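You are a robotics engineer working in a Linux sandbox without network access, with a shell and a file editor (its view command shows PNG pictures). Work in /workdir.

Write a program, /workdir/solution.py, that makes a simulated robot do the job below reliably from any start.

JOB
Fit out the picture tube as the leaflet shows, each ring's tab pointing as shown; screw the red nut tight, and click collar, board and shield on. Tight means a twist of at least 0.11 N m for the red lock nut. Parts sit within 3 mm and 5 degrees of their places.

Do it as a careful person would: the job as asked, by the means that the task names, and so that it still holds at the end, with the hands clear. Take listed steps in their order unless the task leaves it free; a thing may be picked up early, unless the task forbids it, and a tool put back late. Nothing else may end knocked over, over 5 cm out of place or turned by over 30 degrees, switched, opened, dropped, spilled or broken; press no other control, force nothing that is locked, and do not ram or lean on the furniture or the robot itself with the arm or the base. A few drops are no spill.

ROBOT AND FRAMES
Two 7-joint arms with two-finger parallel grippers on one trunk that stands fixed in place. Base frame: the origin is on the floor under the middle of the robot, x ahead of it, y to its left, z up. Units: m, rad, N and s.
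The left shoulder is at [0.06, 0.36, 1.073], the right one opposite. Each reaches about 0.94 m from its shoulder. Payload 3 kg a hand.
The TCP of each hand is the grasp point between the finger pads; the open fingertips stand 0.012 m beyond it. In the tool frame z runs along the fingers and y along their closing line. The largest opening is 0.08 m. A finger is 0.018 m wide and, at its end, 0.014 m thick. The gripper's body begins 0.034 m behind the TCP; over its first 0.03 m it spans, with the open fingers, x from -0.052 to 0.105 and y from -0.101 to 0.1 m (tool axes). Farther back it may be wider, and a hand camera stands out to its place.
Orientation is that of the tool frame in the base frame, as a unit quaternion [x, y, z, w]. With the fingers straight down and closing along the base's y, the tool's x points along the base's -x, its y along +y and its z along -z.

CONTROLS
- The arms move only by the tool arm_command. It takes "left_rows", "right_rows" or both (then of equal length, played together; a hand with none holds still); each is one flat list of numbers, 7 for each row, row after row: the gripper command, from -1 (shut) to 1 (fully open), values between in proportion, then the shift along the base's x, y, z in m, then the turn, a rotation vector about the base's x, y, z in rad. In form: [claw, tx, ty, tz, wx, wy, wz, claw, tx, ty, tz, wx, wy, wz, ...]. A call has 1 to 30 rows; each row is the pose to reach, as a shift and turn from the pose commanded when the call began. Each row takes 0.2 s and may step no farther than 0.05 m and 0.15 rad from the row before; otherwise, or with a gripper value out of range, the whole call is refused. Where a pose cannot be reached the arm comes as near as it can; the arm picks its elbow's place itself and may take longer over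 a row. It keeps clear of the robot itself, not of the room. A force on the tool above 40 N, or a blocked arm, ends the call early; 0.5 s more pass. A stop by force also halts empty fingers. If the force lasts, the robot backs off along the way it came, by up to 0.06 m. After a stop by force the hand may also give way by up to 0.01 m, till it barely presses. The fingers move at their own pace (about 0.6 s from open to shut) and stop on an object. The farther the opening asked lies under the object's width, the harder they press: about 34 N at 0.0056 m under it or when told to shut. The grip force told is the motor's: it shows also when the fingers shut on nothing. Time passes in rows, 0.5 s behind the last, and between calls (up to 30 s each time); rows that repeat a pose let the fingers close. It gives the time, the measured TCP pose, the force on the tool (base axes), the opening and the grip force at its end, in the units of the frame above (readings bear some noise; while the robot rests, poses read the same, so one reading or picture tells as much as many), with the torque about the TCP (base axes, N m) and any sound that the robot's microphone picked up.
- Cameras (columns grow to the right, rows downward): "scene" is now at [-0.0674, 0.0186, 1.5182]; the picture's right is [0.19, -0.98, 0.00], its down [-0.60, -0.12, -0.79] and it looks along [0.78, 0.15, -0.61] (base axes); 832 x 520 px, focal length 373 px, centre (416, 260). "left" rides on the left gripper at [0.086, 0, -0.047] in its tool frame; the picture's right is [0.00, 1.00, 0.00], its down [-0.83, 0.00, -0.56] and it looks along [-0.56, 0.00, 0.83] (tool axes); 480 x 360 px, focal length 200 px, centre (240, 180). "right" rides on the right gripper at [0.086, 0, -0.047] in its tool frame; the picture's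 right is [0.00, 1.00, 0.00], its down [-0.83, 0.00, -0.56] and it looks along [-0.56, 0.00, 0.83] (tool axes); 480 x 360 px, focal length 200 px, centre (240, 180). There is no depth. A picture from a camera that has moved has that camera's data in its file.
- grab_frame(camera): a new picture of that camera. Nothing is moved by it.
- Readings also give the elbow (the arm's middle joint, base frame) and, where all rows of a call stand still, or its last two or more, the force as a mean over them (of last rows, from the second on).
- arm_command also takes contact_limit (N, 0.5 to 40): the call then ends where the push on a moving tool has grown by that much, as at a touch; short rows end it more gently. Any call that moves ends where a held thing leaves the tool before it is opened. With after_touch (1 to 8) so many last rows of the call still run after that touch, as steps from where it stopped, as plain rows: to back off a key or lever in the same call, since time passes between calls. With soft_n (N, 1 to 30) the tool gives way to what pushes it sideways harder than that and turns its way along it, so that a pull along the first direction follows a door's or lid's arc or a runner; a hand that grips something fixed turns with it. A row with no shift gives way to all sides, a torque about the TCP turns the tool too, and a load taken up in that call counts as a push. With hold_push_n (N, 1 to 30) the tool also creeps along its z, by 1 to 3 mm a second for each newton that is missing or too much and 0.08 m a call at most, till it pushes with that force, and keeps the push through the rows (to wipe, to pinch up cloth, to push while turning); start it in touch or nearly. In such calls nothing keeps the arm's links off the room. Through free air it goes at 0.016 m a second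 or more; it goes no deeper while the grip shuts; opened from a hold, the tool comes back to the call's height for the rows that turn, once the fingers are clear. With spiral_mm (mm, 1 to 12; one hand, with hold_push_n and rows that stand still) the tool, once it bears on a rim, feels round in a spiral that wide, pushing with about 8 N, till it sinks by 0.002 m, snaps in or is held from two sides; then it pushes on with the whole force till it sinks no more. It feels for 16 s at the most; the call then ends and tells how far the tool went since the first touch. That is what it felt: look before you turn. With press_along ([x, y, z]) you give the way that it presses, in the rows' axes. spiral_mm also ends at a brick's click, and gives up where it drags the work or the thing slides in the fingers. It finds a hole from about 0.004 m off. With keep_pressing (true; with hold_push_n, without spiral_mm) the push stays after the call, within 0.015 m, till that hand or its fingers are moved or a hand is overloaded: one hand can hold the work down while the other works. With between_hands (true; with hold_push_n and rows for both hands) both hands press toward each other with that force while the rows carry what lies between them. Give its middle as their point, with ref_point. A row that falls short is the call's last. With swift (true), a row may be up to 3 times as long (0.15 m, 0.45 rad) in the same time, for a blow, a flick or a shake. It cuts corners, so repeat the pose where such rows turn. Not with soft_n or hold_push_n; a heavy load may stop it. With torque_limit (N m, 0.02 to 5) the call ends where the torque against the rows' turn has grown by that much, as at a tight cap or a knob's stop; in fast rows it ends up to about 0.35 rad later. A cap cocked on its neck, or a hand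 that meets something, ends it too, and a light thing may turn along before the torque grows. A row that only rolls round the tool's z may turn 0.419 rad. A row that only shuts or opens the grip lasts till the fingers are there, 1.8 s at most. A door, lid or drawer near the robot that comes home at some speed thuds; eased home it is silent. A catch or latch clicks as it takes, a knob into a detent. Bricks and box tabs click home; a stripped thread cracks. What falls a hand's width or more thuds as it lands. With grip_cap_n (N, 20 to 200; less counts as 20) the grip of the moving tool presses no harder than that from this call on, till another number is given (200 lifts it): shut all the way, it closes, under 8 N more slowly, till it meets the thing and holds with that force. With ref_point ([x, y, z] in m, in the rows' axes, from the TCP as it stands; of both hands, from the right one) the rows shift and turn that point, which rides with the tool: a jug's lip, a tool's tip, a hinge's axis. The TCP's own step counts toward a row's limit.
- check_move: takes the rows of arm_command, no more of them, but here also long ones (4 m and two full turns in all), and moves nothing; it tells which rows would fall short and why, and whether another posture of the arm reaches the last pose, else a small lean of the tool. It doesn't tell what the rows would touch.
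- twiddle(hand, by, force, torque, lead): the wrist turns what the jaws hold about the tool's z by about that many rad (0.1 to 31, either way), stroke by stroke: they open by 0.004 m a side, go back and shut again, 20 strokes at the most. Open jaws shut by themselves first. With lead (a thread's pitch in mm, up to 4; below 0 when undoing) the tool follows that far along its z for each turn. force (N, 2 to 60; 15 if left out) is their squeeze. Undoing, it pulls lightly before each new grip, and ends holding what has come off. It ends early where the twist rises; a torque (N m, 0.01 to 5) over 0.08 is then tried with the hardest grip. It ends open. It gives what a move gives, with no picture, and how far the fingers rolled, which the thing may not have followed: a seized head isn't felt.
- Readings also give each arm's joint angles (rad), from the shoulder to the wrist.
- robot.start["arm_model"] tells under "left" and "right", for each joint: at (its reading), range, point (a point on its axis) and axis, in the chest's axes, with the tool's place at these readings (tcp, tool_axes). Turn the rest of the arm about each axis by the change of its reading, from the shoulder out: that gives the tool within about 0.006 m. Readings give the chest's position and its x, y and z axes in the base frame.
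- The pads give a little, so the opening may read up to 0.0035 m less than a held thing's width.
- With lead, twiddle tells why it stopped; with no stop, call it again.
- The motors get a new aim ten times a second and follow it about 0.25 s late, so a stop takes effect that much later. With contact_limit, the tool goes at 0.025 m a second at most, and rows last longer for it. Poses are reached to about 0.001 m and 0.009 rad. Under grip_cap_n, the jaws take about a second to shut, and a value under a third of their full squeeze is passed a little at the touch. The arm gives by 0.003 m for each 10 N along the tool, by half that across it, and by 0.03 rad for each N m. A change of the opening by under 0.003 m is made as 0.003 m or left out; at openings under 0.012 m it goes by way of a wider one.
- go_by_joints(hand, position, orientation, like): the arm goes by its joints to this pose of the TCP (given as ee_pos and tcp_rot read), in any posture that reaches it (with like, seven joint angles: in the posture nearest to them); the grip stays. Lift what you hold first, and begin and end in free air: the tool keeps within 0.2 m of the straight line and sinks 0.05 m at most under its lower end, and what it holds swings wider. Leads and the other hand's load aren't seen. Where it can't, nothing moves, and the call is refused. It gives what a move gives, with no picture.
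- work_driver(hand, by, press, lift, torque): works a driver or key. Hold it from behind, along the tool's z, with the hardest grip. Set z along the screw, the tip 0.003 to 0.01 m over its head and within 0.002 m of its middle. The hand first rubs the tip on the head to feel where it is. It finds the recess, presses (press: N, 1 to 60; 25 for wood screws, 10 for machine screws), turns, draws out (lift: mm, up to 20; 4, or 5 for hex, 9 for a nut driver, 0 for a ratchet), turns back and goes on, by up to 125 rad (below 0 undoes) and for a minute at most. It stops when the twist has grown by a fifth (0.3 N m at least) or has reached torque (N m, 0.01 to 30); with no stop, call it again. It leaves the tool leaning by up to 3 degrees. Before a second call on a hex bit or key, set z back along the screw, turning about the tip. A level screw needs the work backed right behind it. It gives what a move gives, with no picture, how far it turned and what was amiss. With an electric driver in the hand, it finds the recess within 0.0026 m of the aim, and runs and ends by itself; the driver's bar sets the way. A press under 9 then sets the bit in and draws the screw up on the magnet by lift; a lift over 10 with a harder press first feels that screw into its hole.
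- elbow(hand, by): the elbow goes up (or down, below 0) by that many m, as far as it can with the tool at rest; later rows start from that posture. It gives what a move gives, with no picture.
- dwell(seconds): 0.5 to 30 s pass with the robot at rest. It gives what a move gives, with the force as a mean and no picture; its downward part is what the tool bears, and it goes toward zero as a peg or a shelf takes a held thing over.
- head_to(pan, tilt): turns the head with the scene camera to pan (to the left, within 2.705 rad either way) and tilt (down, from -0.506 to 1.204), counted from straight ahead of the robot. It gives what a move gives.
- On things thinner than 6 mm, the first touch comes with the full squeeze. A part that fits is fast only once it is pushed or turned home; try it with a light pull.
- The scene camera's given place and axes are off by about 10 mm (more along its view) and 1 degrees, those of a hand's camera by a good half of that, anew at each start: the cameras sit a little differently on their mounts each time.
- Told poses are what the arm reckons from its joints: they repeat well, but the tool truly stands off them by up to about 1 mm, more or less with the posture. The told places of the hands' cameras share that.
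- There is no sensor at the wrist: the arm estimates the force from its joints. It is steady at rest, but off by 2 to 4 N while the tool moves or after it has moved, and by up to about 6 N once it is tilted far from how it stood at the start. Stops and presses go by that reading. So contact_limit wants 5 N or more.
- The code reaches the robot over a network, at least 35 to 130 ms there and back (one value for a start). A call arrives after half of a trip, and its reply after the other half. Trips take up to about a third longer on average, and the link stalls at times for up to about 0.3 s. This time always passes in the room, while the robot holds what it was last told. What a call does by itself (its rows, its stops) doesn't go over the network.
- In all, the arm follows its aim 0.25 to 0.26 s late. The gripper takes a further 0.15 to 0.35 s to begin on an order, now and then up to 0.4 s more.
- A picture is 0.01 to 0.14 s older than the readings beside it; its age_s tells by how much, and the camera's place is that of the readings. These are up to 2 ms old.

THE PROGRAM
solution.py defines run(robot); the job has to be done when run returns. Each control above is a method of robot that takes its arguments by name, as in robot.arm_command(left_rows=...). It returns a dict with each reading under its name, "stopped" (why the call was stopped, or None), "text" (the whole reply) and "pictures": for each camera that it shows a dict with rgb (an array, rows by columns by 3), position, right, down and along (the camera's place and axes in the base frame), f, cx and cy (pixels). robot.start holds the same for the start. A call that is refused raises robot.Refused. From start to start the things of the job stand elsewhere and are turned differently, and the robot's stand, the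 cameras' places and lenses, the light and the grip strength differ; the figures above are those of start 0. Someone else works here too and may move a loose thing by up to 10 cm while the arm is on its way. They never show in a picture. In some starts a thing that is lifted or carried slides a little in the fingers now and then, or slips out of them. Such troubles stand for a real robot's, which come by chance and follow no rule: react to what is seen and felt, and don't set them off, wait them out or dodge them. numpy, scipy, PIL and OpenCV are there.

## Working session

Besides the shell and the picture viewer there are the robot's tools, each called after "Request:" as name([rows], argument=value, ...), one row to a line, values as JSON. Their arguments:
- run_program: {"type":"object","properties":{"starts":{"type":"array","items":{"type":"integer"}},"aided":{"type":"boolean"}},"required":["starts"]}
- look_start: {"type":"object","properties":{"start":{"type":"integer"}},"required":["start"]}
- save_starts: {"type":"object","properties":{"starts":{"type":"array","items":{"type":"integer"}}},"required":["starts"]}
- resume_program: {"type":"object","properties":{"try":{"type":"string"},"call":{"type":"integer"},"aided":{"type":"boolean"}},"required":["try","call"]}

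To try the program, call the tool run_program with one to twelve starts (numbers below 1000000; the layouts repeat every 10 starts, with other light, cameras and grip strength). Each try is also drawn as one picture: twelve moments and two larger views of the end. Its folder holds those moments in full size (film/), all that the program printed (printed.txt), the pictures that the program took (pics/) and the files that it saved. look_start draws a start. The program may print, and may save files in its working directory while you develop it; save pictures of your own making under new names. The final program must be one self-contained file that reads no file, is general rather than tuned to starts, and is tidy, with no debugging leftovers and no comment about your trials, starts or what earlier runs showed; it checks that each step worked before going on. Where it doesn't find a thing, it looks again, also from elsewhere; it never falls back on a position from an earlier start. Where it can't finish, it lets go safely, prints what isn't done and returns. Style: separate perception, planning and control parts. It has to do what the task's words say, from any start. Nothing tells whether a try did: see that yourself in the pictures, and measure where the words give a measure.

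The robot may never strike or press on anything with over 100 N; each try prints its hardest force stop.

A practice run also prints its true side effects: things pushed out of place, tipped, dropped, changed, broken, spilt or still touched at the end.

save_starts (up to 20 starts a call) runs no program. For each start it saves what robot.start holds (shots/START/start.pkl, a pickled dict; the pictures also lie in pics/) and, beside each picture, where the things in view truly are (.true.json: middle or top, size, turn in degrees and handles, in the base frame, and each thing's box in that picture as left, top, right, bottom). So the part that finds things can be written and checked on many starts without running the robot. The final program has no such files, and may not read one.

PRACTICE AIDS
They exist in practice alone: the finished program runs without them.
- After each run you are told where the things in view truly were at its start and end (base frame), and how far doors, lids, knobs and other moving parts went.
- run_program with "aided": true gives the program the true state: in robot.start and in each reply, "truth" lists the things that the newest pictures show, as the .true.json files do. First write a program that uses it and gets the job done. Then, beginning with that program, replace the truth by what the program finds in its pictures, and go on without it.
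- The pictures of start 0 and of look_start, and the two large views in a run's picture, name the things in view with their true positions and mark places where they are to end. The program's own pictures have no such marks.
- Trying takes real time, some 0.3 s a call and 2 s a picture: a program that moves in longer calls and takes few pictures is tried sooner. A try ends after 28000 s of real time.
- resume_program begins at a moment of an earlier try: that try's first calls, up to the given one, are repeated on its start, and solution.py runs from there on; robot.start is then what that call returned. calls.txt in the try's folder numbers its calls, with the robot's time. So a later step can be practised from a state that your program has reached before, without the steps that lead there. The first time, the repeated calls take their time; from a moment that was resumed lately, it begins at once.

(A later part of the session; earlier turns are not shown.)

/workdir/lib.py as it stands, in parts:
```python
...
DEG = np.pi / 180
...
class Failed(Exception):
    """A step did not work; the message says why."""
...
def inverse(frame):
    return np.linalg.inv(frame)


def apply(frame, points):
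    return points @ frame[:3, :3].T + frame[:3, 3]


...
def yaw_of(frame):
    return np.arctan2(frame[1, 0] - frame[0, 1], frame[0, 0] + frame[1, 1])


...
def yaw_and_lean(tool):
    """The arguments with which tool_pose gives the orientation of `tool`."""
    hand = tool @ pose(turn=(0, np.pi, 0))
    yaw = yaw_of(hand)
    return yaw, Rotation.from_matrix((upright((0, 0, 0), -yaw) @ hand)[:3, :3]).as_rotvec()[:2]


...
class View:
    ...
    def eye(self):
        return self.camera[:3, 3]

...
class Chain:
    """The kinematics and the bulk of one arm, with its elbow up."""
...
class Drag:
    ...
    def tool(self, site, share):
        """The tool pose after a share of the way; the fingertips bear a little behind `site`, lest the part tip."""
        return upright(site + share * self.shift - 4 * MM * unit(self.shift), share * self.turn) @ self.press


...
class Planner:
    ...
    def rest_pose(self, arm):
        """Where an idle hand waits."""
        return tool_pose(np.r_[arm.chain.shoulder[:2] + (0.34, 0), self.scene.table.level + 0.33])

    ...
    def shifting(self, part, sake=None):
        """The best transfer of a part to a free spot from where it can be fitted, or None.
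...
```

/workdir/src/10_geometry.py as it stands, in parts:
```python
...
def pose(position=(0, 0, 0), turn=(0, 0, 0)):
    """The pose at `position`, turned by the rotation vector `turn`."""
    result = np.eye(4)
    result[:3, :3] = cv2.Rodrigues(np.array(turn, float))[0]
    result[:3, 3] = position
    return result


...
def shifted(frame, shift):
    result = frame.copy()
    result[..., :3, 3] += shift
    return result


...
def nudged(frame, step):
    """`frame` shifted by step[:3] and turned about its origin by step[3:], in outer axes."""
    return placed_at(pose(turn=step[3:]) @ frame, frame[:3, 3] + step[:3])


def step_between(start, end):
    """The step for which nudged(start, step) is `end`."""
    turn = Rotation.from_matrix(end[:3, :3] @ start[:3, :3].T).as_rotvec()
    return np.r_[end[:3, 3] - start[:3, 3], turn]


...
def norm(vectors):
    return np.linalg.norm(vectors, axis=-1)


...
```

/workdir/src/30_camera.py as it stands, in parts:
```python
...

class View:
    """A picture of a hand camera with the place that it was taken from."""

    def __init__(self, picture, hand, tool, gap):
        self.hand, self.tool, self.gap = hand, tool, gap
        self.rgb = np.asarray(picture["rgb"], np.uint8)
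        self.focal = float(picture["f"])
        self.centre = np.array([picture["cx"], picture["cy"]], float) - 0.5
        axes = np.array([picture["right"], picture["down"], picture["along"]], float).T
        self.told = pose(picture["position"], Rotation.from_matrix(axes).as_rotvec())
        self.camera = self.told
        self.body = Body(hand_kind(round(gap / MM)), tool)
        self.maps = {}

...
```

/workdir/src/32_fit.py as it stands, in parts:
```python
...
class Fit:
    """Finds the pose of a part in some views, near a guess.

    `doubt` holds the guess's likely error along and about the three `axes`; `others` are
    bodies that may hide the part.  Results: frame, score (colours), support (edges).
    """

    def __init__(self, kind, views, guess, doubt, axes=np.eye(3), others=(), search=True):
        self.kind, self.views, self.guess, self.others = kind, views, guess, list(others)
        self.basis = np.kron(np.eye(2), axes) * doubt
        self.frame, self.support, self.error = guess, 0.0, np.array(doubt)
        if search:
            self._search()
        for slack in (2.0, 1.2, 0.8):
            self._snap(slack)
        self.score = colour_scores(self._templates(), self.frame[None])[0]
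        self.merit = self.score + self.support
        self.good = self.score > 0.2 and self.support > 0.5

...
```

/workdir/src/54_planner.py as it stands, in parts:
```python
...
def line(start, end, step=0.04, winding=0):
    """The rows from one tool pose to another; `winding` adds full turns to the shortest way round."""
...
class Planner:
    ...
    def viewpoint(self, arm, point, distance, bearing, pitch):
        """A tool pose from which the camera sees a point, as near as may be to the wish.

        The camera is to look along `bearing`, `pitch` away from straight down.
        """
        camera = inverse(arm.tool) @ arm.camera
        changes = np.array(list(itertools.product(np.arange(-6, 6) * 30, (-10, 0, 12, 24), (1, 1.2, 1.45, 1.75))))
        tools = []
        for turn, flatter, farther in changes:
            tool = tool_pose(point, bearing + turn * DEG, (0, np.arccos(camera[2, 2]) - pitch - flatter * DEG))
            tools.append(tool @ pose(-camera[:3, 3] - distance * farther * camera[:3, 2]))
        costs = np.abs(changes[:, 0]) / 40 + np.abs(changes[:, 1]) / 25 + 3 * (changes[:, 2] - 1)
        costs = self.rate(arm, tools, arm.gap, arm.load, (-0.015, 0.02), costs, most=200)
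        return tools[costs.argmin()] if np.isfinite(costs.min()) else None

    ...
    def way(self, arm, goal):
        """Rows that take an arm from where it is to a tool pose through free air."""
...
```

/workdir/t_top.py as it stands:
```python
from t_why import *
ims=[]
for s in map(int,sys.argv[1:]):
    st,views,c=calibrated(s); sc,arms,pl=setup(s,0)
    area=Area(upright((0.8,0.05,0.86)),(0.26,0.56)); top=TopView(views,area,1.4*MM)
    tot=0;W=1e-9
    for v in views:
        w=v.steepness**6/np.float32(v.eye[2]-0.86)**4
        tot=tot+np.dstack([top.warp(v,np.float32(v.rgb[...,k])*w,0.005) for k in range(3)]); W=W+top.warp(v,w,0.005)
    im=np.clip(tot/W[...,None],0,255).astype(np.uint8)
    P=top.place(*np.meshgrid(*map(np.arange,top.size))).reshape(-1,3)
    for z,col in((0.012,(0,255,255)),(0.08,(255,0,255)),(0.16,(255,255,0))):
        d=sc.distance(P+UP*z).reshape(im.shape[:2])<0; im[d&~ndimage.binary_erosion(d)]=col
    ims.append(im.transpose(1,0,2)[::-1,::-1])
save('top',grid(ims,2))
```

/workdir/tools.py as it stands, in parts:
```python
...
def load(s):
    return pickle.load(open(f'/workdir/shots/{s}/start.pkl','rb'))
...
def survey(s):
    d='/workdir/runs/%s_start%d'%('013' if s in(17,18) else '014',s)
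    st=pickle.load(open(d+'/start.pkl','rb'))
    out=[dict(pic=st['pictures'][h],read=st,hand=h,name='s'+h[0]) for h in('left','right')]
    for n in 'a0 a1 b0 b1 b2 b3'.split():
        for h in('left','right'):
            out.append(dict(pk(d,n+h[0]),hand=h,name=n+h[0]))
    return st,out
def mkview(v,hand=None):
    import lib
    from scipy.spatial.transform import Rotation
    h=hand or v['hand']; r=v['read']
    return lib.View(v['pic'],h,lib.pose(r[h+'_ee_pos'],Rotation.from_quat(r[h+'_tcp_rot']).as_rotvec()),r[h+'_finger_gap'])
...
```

```bash
cd /workdir
cut -c1-260 runs/008_start1/printed.txt | head -60; python3 -c "
from tools import *
st=load(1); print(st.keys()); print(st['text'][:1500])"
```

```text
l touch err[0.1 0.1 7.4] [0.5931 0.4034 0.8724] F [0.4, 0.9, 0.9] gap 0.0303 0.1 ["stopped in row 6 (left hand): the force on the tool changed by as much as was asked; the commanded pose now lies on the row's line, as far along as th"]
l grip err[-0.2  0.1  0.3] [0.5929 0.4035 0.8735] F [0.4, 0.5, 0.0] gap 0.0093 37.2 []
l lift err[-1.   0.2  0.4] [0.5921 0.4036 0.9736] F [-0.2, -1.7, -1.6] gap 0.0093 36.7 []
   T blue degaussing coil [0.675, 0.433, 0.963] 79.0 1 [0.954, 0.973]
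   T blue degaussing coil [0.728, 0.186, 1.085] 81.0 11 [1.055, 1.114]
l coil down err[-0.2  0.3 39.6] [0.6481 0.1558 0.9396] F [0.6, 0.9, 3.0] gap 0.0093 37.2 ["stopped in row 8 (left hand): the force on the tool changed by as much as was asked; the commanded pose now lies on the row's line, as far along as th"]
   T blue degaussing coil [0.729, 0.189, 0.923] 82.0 5 [0.907, 0.939]
l release err[-1.9 -0.1  0.8] [0.6462 0.1557 0.9434] F [-6.3, 1.6, 3.0] gap 0.0193 0.1 []
   T blue degaussing coil [0.727, 0.195, 0.887] 85.0 0 [0.88, 0.894]
   T blue degaussing coil [0.727, 0.195, 0.887] 85.0 0 [0.88, 0.894]
   T picture tube [0.728, 0.195, 0.968] -94.0 0 [0.86, 1.076]
l grip err[-0.  -0.1 -0.3] [0.7067 0.4846 0.9406] F [-0.6, -0.7, 2.2] gap 0.0283 36.9 []
l lift err[-0.6 -0.4  0.2] [0.7061 0.4843 0.9711] F [0.3, -0.2, -1.9] gap 0.0283 37.1 []
   T deflection yoke [0.705, 0.483, 0.957] -97.0 1 [0.915, 1.0]
   T yoke rest [0.91, 0.335, 0.87] -90.0 0 [0.86, 0.881]
   T deflection yoke [0.726, 0.195, 1.125] -97.0 1 [1.083, 1.168]
   T yoke rest [0.91, 0.335, 0.87] -90.0 0 [0.86, 0.881]
l yoke down err[ 0.7 -0.1 28.7] [0.7287 0.1949 1.0587] F [0.5, 1.4, -2.3] gap 0.0283 37.1 ["stopped in row 24 (left hand): the force on the tool changed by as much as was asked; the commanded pose now lies on the row's line, as far along as t"]
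   T deflection yoke [0.727, 0.195, 1.016] -96.0 1 [0.974, 1.058]
   T yoke rest [0.91, 0.335, 0.87] -90.0 0 [0.86, 0.881]
l release err[-0.8 -0.3  0.9] [0.7279 0.1946 1.0596] F [0.8, 1.5, 0.8] gap 0.0503 0.1 []
   T deflection yoke [0.727, 0.196, 0.999] -94.0 0 [0.958, 1.04]
   T yoke rest [0.91, 0.335, 0.87] -90.0 0 [0.86, 0.881]
   T picture tube [0.728, 0.195, 0.968] -94.0 0 [0.86, 1.076]
l at ring err[-0.9 -0.7  0.5] [0.6784 0.0158 0.888 ] F [2.2, 0.0, 2.8] gap 0.0503 0.1 []
l grip err[-1.  -0.7  0.5] [0.6783 0.0158 0.888 ] F [2.2, 0.0, 2.9] gap 0.0415 37.2 []
l lift err[-0.7 -0.7  0.6] [0.6786 0.0158 0.9181] F [1.0, 1.0, -0.2] gap 0.0415 36.6 []
   T purple magnet ring [0.672, 0.016, 0.909] -86.0 0 [0.906, 0.911]
   T purple magnet ring [0.728, 0.202, 1.091] 176.0 0 [1.089, 1.093]
l ring down err[-1.   0.   0.4] [0.727  0.195  1.0439] F [0.5, 1.3, 0.1] gap 0.0415 36.5 []
   T purple magnet ring [0.728, 0.202, 1.034] 176.0 1 [1.031, 1.037]
l release err[-0.9  0.1  0.3] [0.7271 0.1951 1.0438] F [0.4, 1.3, 0.2] gap 0.0555 0.0 []
   T purple magnet ring [0.728, 0.202, 1.006] 176.0 0 [1.004, 1.008]
   T purple magnet ring [0.728, 0.202, 1.006] 176.0 0 [1.004, 1.008]
   T deflection yoke [0.727, 0.195, 0.999] -94.0 0 [0.958, 1.04]
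   T yoke rest [0.91, 0.335, 0.87] -90.0 0 [0.86, 0.881]
dict_keys(['stopped', 'text', 'time', 'left_ee_pos', 'left_tcp_rot', 'left_contact_force', 'left_moment', 'left_finger_gap', 'left_grip_force', 'left_joint angles', 'left_elbow', 'right_ee_pos', 'right_tcp_rot', 'right_contact_force', 'right_moment', 'right_finger_gap', 'right_grip_force', 'right_joint angles', 'right_elbow', 'chest position', 'chest axes', 'head pan, tilt', 'pictures', 'arm_model'])
time: 0.0
left_ee_pos: [0.5493, 0.213, 1.1384]
left_tcp_rot: [0.001, 1.0, 0.0, 0.0]
left_contact_force: [0.0, 0.0, 0.0]
left_moment: [0.0, 0.0, 0.0]
left_finger_gap: 0.08
left_grip_force: 0.1
left_joint angles: [0.197, -0.154, 0.089, 2.07, 0.014, 1.225, 0.279]
left_elbow: [0.091, 0.346, 1.3981]
right_ee_pos: [0.6041, -0.2589, 1.14]
right_tcp_rot: [0.0, 1.0, 0.0, 0.0]
right_contact_force: [0.0, 0.0, 0.0]
right_moment: [0.0, 0.0, 0.0]
right_finger_gap: 0.08
right_grip_force: 0.1
right_joint angles: [0.101, -0.023, 0.082, 1.918, 0.002, 1.248, 0.183]
right_elbow: [0.134, -0.346, 1.3908]
chest position: [0.0001, -0.0001, 1.073]
chest axes: [[1.0, 0.0, 0.0], [0.0, 1.0, 0.0], [0.0, 0.0, 1.0]]
head pan, tilt: [0.11, 0.634]
```

```bash
cd /workdir; ls runs/014_start10 | head -30; f=$(ls runs/014_start10/*.py 2>/dev/null | head -1); [ -n "$f" ] && sed -n '/^def run/,$p' $f; sed -n '/^def run/,$p' exp.py; python3 - <<'E'
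from tools import *
import lib
from lib import *
for s in (10,13,17):
    st,V=survey(s); tab=pickle.load(open(f'v/full{s}.pkl','rb'))[0]; print(s,tab.frame[:3,3].round(3),round(yaw_of(tab.frame)/DEG),tab.half.round(3))
    for v in V:
        w=mkview(v); y,l=yaw_and_lean(w.tool); d=w.told[:3,2]; k=(0.86-w.eye[2])/d[2]
        print('  ',v['name'],w.tool[:3,3].round(2),round(y/DEG),(l/DEG).round(),'aim',apply(inverse(tab.frame),w.eye+k*d)[:2].round(2),round(k,2),round(np.arccos(-d[2])/DEG))
for s in range(20):
    st=load(s); print(s,st['left_ee_pos'],st['right_ee_pos'])
E
```

```text
a0l.pkl
a0r.pkl
a1l.pkl
a1r.pkl
b0l.pkl
b0r.pkl
b1l.pkl
b1r.pkl
b2l.pkl
b2r.pkl
b3l.pkl
b3r.pkl
calls.txt
film
film.png
pics
printed.txt
solution.py
start.pkl
def run(robot):
    b=Bot(robot); H=('left','right'); S={'left':np.array([0.06,0.36]),'right':np.array([0.06,-0.36])}
    pickle.dump({k:v for k,v in robot.start.items()},open('start.pkl','wb'))
    p0={h:b.aim[h][0].copy() for h in H}
    k=0
    for yaw,pitch,dx in ((35,25,0.0),(-35,0,0.03)):
        both(b,{h:(p0[h]+[dx,0,0],Rz(yaw*(1 if h=='left' else -1))*Ry(pitch)*DOWN) for h in H})
        for h in H: b.shot(h,f'a{k}{h[0]}')
        k+=1
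    T={t['name']:t for t in robot.start['truth']}
    lf={'yaw':-90}; a=np.radians(lf['yaw']+90); ex=np.array([np.cos(a),np.sin(a)]); ey=np.array([-ex[1],ex[0]])
    tube=np.array(T['picture tube']['centre'][:2]); o=np.array([0.93,0])
    o=o+ey*((tube-o)@ey)
    st={'left':[(-0.22,0.36,45,25),(-0.1,0.3,-10,0),(-0.2,0.12,-40,30),(-0.1,0.1,10,10)],'right':[(-0.22,-0.45,-40,25),(-0.15,-0.35,10,0),(-0.22,-0.25,40,30),(-0.2,-0.25,-10,10)]}
    if abs(lf['yaw']+90)>20: st={'left':[(-0.3,0.45,45,25),(-0.2,0.45,-10,0),(-0.3,0.36,-40,30),(-0.25,0.4,10,10)],'right':[(-0.22,-0.35,-40,25),(-0.15,-0.2,10,0),(-0.22,-0.05,40,30),(-0.12,0.05,-10,10)]}
    for k in range(4):
        g={}
        for h in H:
            u,v,yaw,pitch=st[h][k]; tgt=np.r_[o+ex*u+ey*v,0.86]
            az=np.degrees(np.arctan2(*(tgt[:2]-S[h])[::-1])); R=Rz(az+yaw)*Ry(pitch)*DOWN
            al=R.apply(ALONG); cz=1.17-R.apply(-CAM)[2]
            p=view_pose(tgt,(cz-0.86)/-al[2],R)
            d=p[:2]-S[h]; m=np.linalg.norm(d); lim=0.70-0.003*pitch
            if m>lim: p[:2]=S[h]+d*lim/m
            g[h]=(p,R)
        both(b,g)
        for h in H: b.shot(h,f'b{k}{h[0]}')
    print(b.last['time'])
def run(robot):
    b=Bot(robot); L='left'; Rr='right'
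    N=np.array([0.7277,0.195,0.86]); ty=-94
    spot=np.array([0.634,-0.005,0.868])
    def find(name,near):
        return min((t for t in b.truth if name in t['name']),key=lambda t:np.linalg.norm(np.array(t['centre'])[:2]-near[:2]))
    def tell(name,near=N):
        t=find(name,np.array(near)); print('   T',t['name'],t['centre'],t['yaw'],t['tilt'],t['foot_top_z']); return t
    def extra(): print('   X',[l[:110] for l in b.last['text'].split('\n') if not l.startswith(('left','right_','chest','head'))], b.last['left_ee_pos'], b.last['left_contact_force'])
    b.go(L,[N[0],N[1],1.0455],step=0.02,gap=0.052)
    for tq in (0.22,0.32,0.45,0.65,0.9):
        b.last=robot.twiddle(hand=L,by=2.0,force=15,torque=tq,lead=1.5); extra(); txt=b.last['text']; b.aim[L]=b.pose(L); b.gap[L]=0.06
        b.shot(L); print(tq,[(n,find(n,N)['yaw']) for n in ('nut','yellow','green','purple','yoke','tube')])
        if 'crack' in txt: break
    b.dz(L,0.07)
    def relay(name,c,w,z,yaw,yaw2):
        Rg=Rz(yaw)*DOWN
        b.go(Rr,[c[0],c[1],0.96],Rg,gap=w+0.014); b.go(Rr,[c[0],c[1],0.90],Rg); b.go(Rr,[c[0],c[1],z],Rg,step=0.005)
        b.go(Rr,gap=0,hold=1); b.dz(Rr,0.025,step=0.01)
        b.go(Rr,spot+[0,0,0.05],Rz(yaw2)*DOWN)
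        b.go(Rr,spot+[0,0,0.005],contact_limit=6,step=0.005); b.go(Rr,gap=w+0.012,hold=1); b.dz(Rr,0.06); b.go(Rr,[0.55,-0.25,1.0])
    def fetch(name,w,yaw,z):
        b.go(L,[0.6,0.05,1.14],DOWN,gap=w+0.012); b.go(L,spot+[0,0,0.05],Rz(yaw)*DOWN); b.shot(L,name+'_flat'); t=tell(name,spot)
        c=np.array(t['centre'])
        b.go(L,[c[0],c[1],z],contact_limit=6,step=0.005)
        b.go(L,gap=0,hold=1); b.dz(L,0.03,step=0.01); b.go(L,[0.6,0.05,1.13])
    def press(name,n,**k):
        b.last=robot.arm_command(left_rows=[-1,0,0,0,0,0,0]*10,hold_push_n=n,**k); extra(); b.aim[L]=b.pose(L); b.shot(L); tell(name)
    def raw(g,dz):
        b.last=robot.arm_command(left_rows=[g,0,0,dz,0,0,0]*2); print('raw',g,dz); extra(); b.aim[L]=b.pose(L)
    c=np.array([0.827,0.472]); Rg=Rz(-127)*DOWN
    b.go(L,[0.75,0.42,1.12],Rg,gap=0.075); b.go(L,[c[0],c[1],0.90])
    b.go(L,[c[0],c[1],0.8745],step=0.01,contact_limit=6); b.go(L,gap=0,hold=1)
    b.dz(L,0.03,step=0.01); b.go(L,[0.76,0.40,1.12]); b.go(L,[N[0],N[1],1.11],Rz(-4)*DOWN,step=0.025); b.shot(L,'board_over'); tell('neck board')
    b.go(L,[N[0],N[1],1.07],contact_limit=6,step=0.004); extra()
    press('neck board',28); raw(-1,0); raw(-1,0.002); raw(0.85,0); raw(0.85,0.01); raw(0.85,0.04); b.gap[L]=0.075; b.shot(L,'board_done')
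    relay('shield',[0.588,-0.262],0.028,0.8765,22-90,4-90); fetch('shield',0.028,4-90,0.8855)
    M=N+0.006*np.array([np.cos(np.radians(-4)),np.sin(np.radians(-4)),0])+[0.001,0.001,0]
    b.go(L,[M[0],M[1],1.12],Rz(-94)*DOWN,step=0.025); b.shot(L,'shield_over'); tell('shield')
    b.go(L,[M[0],M[1],1.085],contact_limit=6,step=0.004); extra(); b.shot(L,'shield_low'); tell('shield')
    press('shield',15,spiral_mm=3); press('shield',28)
    b.go(L,gap=0.036,hold=1); b.dz(L,0.06); b.shot(L,'shield_done'); tell('shield')
    b.go(L,[0.5,0.25,1.2],DOWN); b.go(Rr,[0.5,-0.25,1.2],Rz(90)*Ry(-45)*DOWN)
    for k,(p,R) in enumerate((([0.52,0.25,1.17],DOWN),([0.55,0.35,1.25],Rx(80)*DOWN),([0.65,0.3,1.2],Rx(45)*Ry(-40)*DOWN))):
        b.go(L,p,R,hold=1); b.shot(Rr,f'arm{k}r'); b.shot('scene',f'arm{k}s')
10 [0.795 0.25  0.861] 0 [0.24  0.555]
   sl [0.6  0.27 1.14] 0 [ 0. -0.] aim [-0.06  0.02] 0.4 34
   sr [ 0.52 -0.28  1.19] 0 [ 0. -0.] aim [-0.1  -0.53] 0.46 34
   a0l [0.6  0.27 1.14] 35 [-0. 25.] aim [-0.2   0.02] 0.37 9
   a0r [ 0.52 -0.28  1.19] -35 [-0. 25.] aim [-0.26 -0.54] 0.42 9
   a1l [0.63 0.27 1.14] -35 [0. 0.] aim [-0.05 -0.06] 0.4 34
   a1r [ 0.56 -0.28  1.19] 35 [-0.  0.] aim [-0.1  -0.44] 0.46 34
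   b0l [0.67 0.51 1.17] 59 [-0. 25.] aim [-0.13  0.26] 0.4 9
   b0r [ 0.68 -0.29  1.17] -34 [-0. 25.] aim [-0.11 -0.54] 0.39 9
   b1l [0.67 0.47 1.17] -3 [-0. -0.] aim [0.04 0.21] 0.43 34
   b1r [ 0.64 -0.25  1.17] 24 [ 0. -0.] aim [-0.01 -0.44] 0.43 34
   b2l [0.66 0.28 1.17] -47 [-0. 30.] aim [-0.14  0.04] 0.4 5
   b2r [ 0.62 -0.11  1.17] 63 [-0. 30.] aim [-0.19 -0.38] 0.39 4
   b3l [0.72 0.26 1.17] 3 [-0. 10.] aim [0.02 0.01] 0.41 24
   b3r [ 0.64 -0.11  1.17] 12 [ 0. 10.] aim [-0.06 -0.34] 0.41 24
13 [0.838 0.146 0.86 ] 0 [0.236 0.553]
   sl [0.63 0.18 1.21] 0 [ 0. -0.] aim [-0.02  0.04] 0.48 34
   sr [ 0.51 -0.34  1.24] 0 [ 0. -0.] aim [-0.12 -0.48] 0.51 34
   a0l [0.63 0.18 1.21] 35 [ 0. 25.] aim [-0.2   0.04] 0.43 9
   a0r [ 0.51 -0.34  1.24] -35 [-0. 25.] aim [-0.31 -0.49] 0.46 9
   a1l [0.66 0.18 1.21] -35 [0. 0.] aim [-0.03 -0.07] 0.48 34
   a1r [ 0.54 -0.34  1.24] 35 [-0. -0.] aim [-0.13 -0.37] 0.51 34
   b0l [0.68 0.4  1.17] 49 [ 0. 25.] aim [-0.15  0.26] 0.4 9
   b0r [ 0.68 -0.4   1.17] -44 [-0. 25.] aim [-0.15 -0.55] 0.39 9
   b1l [0.68 0.37 1.17] -11 [-0.  0.] aim [-0.01  0.2 ] 0.43 34
   b1r [ 0.63 -0.34  1.17] 14 [-0.  0.] aim [-0.06 -0.45] 0.43 34
   b2l [0.64 0.18 1.17] -56 [ 0. 30.] aim [-0.21  0.05] 0.4 4
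   b2r [ 0.65 -0.21  1.17] 53 [ 0. 30.] aim [-0.2  -0.37] 0.39 4
   b3l [0.7  0.16 1.17] -6 [-0. 10.] aim [-0.05  0.01] 0.41 24
   b3r [ 0.64 -0.21  1.17] 3 [-0. 10.] aim [-0.11 -0.35] 0.41 24
17 [ 0.74  -0.312  0.861] -44 [0.246 0.555]
   sl [ 0.48 -0.05  1.18] 0 [-0. -0.] aim [-0.25  0.12] 0.45 34
   sr [ 0.36 -0.42  1.23] 0 [ 0. -0.] aim [-0.05 -0.2 ] 0.51 34
   a0l [ 0.48 -0.05  1.18] 35 [-0. 25.] aim [-0.36  0.01] 0.41 9
   a0r [ 0.36 -0.42  1.24] -35 [-0. 25.] aim [-0.18 -0.34] 0.46 9
   a1l [ 0.51 -0.05  1.18] -35 [-0. -0.] aim [-0.18  0.05] 0.45 34
   a1r [ 0.39 -0.42  1.23] 35 [0. 0.] aim [-0.14 -0.12] 0.51 34
   b0l [0.65 0.15 1.17] 26 [ 0. 25.] aim [-0.39  0.27] 0.39 9
   b0r [ 0.38 -0.56  1.17] -72 [ 0. 25.] aim [-0.08 -0.43] 0.39 9
   b1l [0.72 0.12 1.17] -32 [-0.  0.] aim [-0.17  0.33] 0.43 34
   b1r [ 0.38 -0.48  1.17] -6 [0. 0.] aim [-0.01 -0.27] 0.43 34
   b2l [0.61 0.09 1.17] -65 [-0. 30.] aim [-0.4  0.2] 0.4 4
   b2r [ 0.61 -0.33  1.17] 42 [ 0. 30.] aim [-0.09 -0.13] 0.39 4
   b3l [0.67 0.08 1.17] -14 [-0. 10.] aim [-0.25  0.28] 0.41 24
   b3r [ 0.64 -0.33  1.17] -8 [ 0. 10.] aim [ 0.01 -0.02] 0.41 24
0 [0.5051, 0.2238, 1.2406] [0.5842, -0.3419, 1.154]
1 [0.5493, 0.213, 1.1384] [0.6041, -0.2589, 1.14]
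2 [0.5461, 0.2302, 1.2112] [0.6165, -0.2619, 1.2178]
3 [0.5249, 0.0867, 1.2142] [0.5126, -0.2992, 1.2171]
4 [0.6433, 0.2507, 1.153] [0.4635, -0.2205, 1.144]
5 [0.5684, 0.1292, 1.2032] [0.4991, -0.2469, 1.1696]
6 [0.6114, 0.1765, 1.181] [0.4935, -0.2933, 1.131]
7 [0.3322, -0.047, 1.1656] [0.3922, -0.5716, 1.1714]
8 [0.5012, 0.1494, 1.1383] [0.5771, -0.2443, 1.2216]
9 [0.5329, 0.2895, 1.2155] [0.5919, -0.1946, 1.1328]
10 [0.5972, 0.2717, 1.1445] [0.5245, -0.2825, 1.1929]
11 [0.5574, 0.2617, 1.1705] [0.4931, -0.1781, 1.1516]
12 [0.5784, 0.1901, 1.1835] [0.5048, -0.2706, 1.234]
13 [0.6289, 0.1827, 1.2086] [0.5128, -0.3364, 1.2353]
14 [0.6097, 0.2546, 1.2081] [0.54, -0.1866, 1.1459]
15 [0.5773, 0.1428, 1.1707] [0.5243, -0.2097, 1.2131]
16 [0.5586, 0.1947, 1.1676] [0.4683, -0.2815, 1.2318]
17 [0.4822, -0.0533, 1.1828] [0.3638, -0.4168, 1.2347]
18 [0.6262, 0.2323, 1.2266] [0.6234, -0.2397, 1.1406]
19 [0.5012, 0.2321, 1.1444] [0.5239, -0.2266, 1.1959]
```

```bash
cd /workdir; python3 - <<'E'
p='/workdir/src/32_fit.py'; s=open(p).read()
s=s.replace('''    `doubt` holds the guess's likely error along and about the three `axes`; `others` are
    bodies that may hide the part.  Results: frame, score (colours), support (edges).
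    """

    def __init__(self, kind, views, guess, doubt, axes=np.eye(3), others=(), search=True):
        self.kind, self.views, self.guess, self.others = kind, views, guess, list(others)
        self.basis = np.kron(np.eye(2), axes) * doubt
''','''    `doubt` holds the guess's likely error along and about the axes of the pose `pivot` (else
    the base's axes through the part); `others` are bodies that may hide the part.
    Results: frame, score (colours), support (edges).
    """

    def __init__(self, kind, views, guess, doubt, pivot=None, others=(), search=True):
        self.kind, self.views, self.guess, self.others = kind, views, guess, list(others)
        pivot = pose(guess[:3, 3]) if pivot is None else pivot
        self.basis = np.kron(np.eye(2), pivot[:3, :3]) * doubt
        self.basis[:3, 3:] = np.cross(self.basis[3:, 3:].T, guess[:3, 3] - pivot[:3, 3]).T
''')
open(p,'w').write(s)
E
cat > src/60_control.py <<'E'
# ======================================================================================
# Control
# ======================================================================================

class Link:
    """The line to the robot; it keeps the latest readings."""

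    def __init__(self, robot):
        self.robot, self.readings = robot, robot.start

    def call(self, control, **arguments):
        try:
            reply = getattr(self.robot, control)(**arguments)
        except self.robot.Refused as refusal:
            raise Failed(f"{control} was refused: {refusal}") from refusal
        if "left_ee_pos" in reply:
            self.readings = reply
        return reply


class Arm:
    """One arm with its hand and camera.

    `aim` is the pose that it was last told, `opening` the finger gap that it was last told,
    `load` the part that it holds and `grip` that part's pose in the tool frame.
    """

    GIVE = 0.62 * MM  # how far the aim lies beyond the tool for each newton of a push

    def __init__(self, link, hand):
        self.link, self.hand = link, hand
        start = link.readings
        chest = pose(start["chest position"], Rotation.from_matrix(np.transpose(start["chest axes"])).as_rotvec())
        self.chain = Chain(start["arm_model"][hand], chest)
        self.aim, self.opening = self.tool, self.gap
        self.mount = inverse(self.tool) @ camera_pose(start["pictures"][hand])
        self.load, self.grip, self.parked = None, None, False

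    def _read(self, name):
        return np.array(self.link.readings[f"{self.hand}_{name}"], float)

    @property
    def tool(self):
        return pose(self._read("ee_pos"), Rotation.from_quat(self._read("tcp_rot")).as_rotvec())

    @property
    def joints(self):
        return self._read("joint angles")

    @property
    def gap(self):
        return float(self._read("finger_gap"))

    @property
    def force(self):
        return self._read("contact_force")

    def view(self, picture=None):
        if picture is None:
            picture = self.link.call("grab_frame", camera=self.hand)["pictures"][self.hand]
        return View(picture, self.hand, camera_pose(picture) @ inverse(self.mount), self.gap)

    def _send(self, steps, **options):
        """Plays rows, given as steps from the aim, and keeps the aim true to the arm."""
        claw = float(np.clip(self.opening / 0.04 - 1, -1, 1))
        rows = [float(number) for step in steps for number in (claw, *step)]
        reply = self.link.call("arm_command", **{f"{self.hand}_rows": rows}, **options)
        self.aim, self.parked = nudged(self.aim, steps[-1]), False
        off = step_between(self.aim, self.tool)
        if reply["stopped"] or norm(off[:3]) > 2 * MM:
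            self.aim = nudged(self.aim, np.r_[off[:3], off[3:] * (1 if norm(off[3:]) > 0.02 else 0.2)])
        else:
            self.aim = nudged(self.aim, 0.15 * off)
        if self.load is not None and self.opening == 0 and ("thing left" in reply["text"] or self.gap < 3 * MM):
            self.load.frame, self.load.lost = self.tool @ self.grip, True
            name, self.load = self.load.kind.name, None
            raise Failed(f"the {name} slipped out of the fingers")
        return reply

    def follow(self, tools, **options):
        """Goes through tool poses; returns the reason if it was stopped on the way."""
        tools = list(tools)
        while tools:
            steps, last = [], self.aim
            while tools and len(steps) < 30 and (not steps or norm(steps[-1][3:]) < 2.6):
                step = step_between(last, tools[0])
                excess = max(norm(step[:3]) / 0.048, norm(step[3:]) / 0.146)
                last = nudged(last, step / np.ceil(excess)) if excess > 1 else tools.pop(0)
                steps.append(step_between(self.aim, last))
            reply = self._send(steps, **options)
            off = step_between(last, self.tool)
            if reply["stopped"] or norm(off[:3]) > 0.012 or norm(off[3:]) > 0.08:
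                return reply["stopped"] or "it fell short"
        return None

    def travel(self, tools):
        """Goes through tool poses in free air and comes to rest."""
        trouble = self.follow([*tools, tools[-1]])
        if trouble:
            raise Failed(f"the {self.hand} arm did not get through ({trouble})")

    def move(self, tool, step=0.04):
        self.travel(line(self.aim, tool, step))

    def settle(self, tool):
        """Goes to a pose close by, as exactly as it can."""
        self.move(tool)
        for _ in range(2):
            off = step_between(self.tool, tool)
            if norm(off[:2]) < 0.3 * MM and norm(off[3:]) < 0.5 * DEG:
                break
            self._send([0.7 * off] * 2)

    def feel(self, shift, limit=6):
        """Goes slowly by `shift`; returns whether it stopped at a touch."""
        return self.follow(line(self.aim, shifted(self.aim, shift), 5 * MM), contact_limit=limit) is not None

    def set_fingers(self, opening):
        self.opening = opening
        self._send([np.zeros(6)] * 2)
        if opening > 0:
            self.load = None

    def press(self, force, tools=None, **options):
        """Pushes straight down for two seconds or while going through poses, then eases off."""
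        steps = [step_between(self.aim, tool) for tool in tools] if tools else [np.zeros(6)] * 10
        reply = self._send(steps, hold_push_n=force, press_along=[0, 0, -1], **options)
        if not reply["stopped"]:
            self._send([np.r_[UP * self.GIVE * self.force[2] * share, 0, 0, 0] for share in (0.5, 0.9, 0.9)])
        return reply["text"]

    def twist(self, angle, torque):
        """Screws on what lies between the jaws; returns whether the torque was met, and the angle rolled."""
        reply = self.link.call("twiddle", hand=self.hand, by=angle, force=15, torque=torque, lead=1.0)
        self.aim, self.opening = self.tool, self.gap
        return "rose to the torque" in reply["text"], float(reply.get("fingers rolled", 0))

    def raise_elbow(self):
        """Brings the elbow back up, where the planner expects it, if it has swung aside."""
        if abs(self.joints[2]) > 0.3:
            self.link.call("elbow", hand=self.hand, by=0.15)


E
python3 - <<'E'
p='/workdir/src/30_camera.py'; s=open(p).read()
s=s.replace('''class View:
''','''def camera_pose(picture):
    axes = np.transpose([picture["right"], picture["down"], picture["along"]])
    return pose(picture["position"], Rotation.from_matrix(axes).as_rotvec())


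class View:
''').replace('''        axes = np.array([picture["right"], picture["down"], picture["along"]], float).T
        self.told = pose(picture["position"], Rotation.from_matrix(axes).as_rotvec())
        self.camera = self.told
''','''        self.told = self.camera = camera_pose(picture)
''')
open(p,'w').write(s)
p='/workdir/src/54_planner.py'; s=open(p).read()
s=s.replace("        camera = inverse(arm.tool) @ arm.camera\n","        camera = arm.mount\n")
open(p,'w').write(s)
E
python3 - <<'E'
import pickle,glob
d=pickle.load(open('/workdir/runs/014_start10/b0l.pkl','rb')); print({k:v for k,v in d['pic'].items() if k!='rgb'}); print(d['read']['left_ee_pos'],d['read']['left_tcp_rot'])
st=pickle.load(open('/workdir/runs/014_start10/start.pkl','rb')); print({k:v for k,v in st['pictures']['left'].items() if k!='rgb'},st['left_ee_pos'],st['left_tcp_rot'])
E
```

```text
{'position': array([0.6368, 0.46  , 1.2502]), 'right': array([-0.8599,  0.5104, -0.0042]), 'down': array([0.5034, 0.8495, 0.1575]), 'along': array([ 0.0839,  0.1334, -0.9876]), 'f': 200.1, 'cx': 240.0, 'cy': 180.0, 'age_s': 0.02}
[0.6667, 0.5094, 1.1703] [-0.484, 0.848, -0.109, -0.188]
{'position': array([0.511 , 0.2716, 1.1925]), 'right': array([ 0.0014,  1.    , -0.0015]), 'down': array([ 8.264e-01, -4.000e-04,  5.631e-01]), 'along': array([ 0.5631, -0.002 , -0.8264]), 'f': 200.1, 'cx': 240.0, 'cy': 180.0, 'age_s': 0.025} [0.5972, 0.2717, 1.1445] [0.0, 1.0, 0.0, 0.0]
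```

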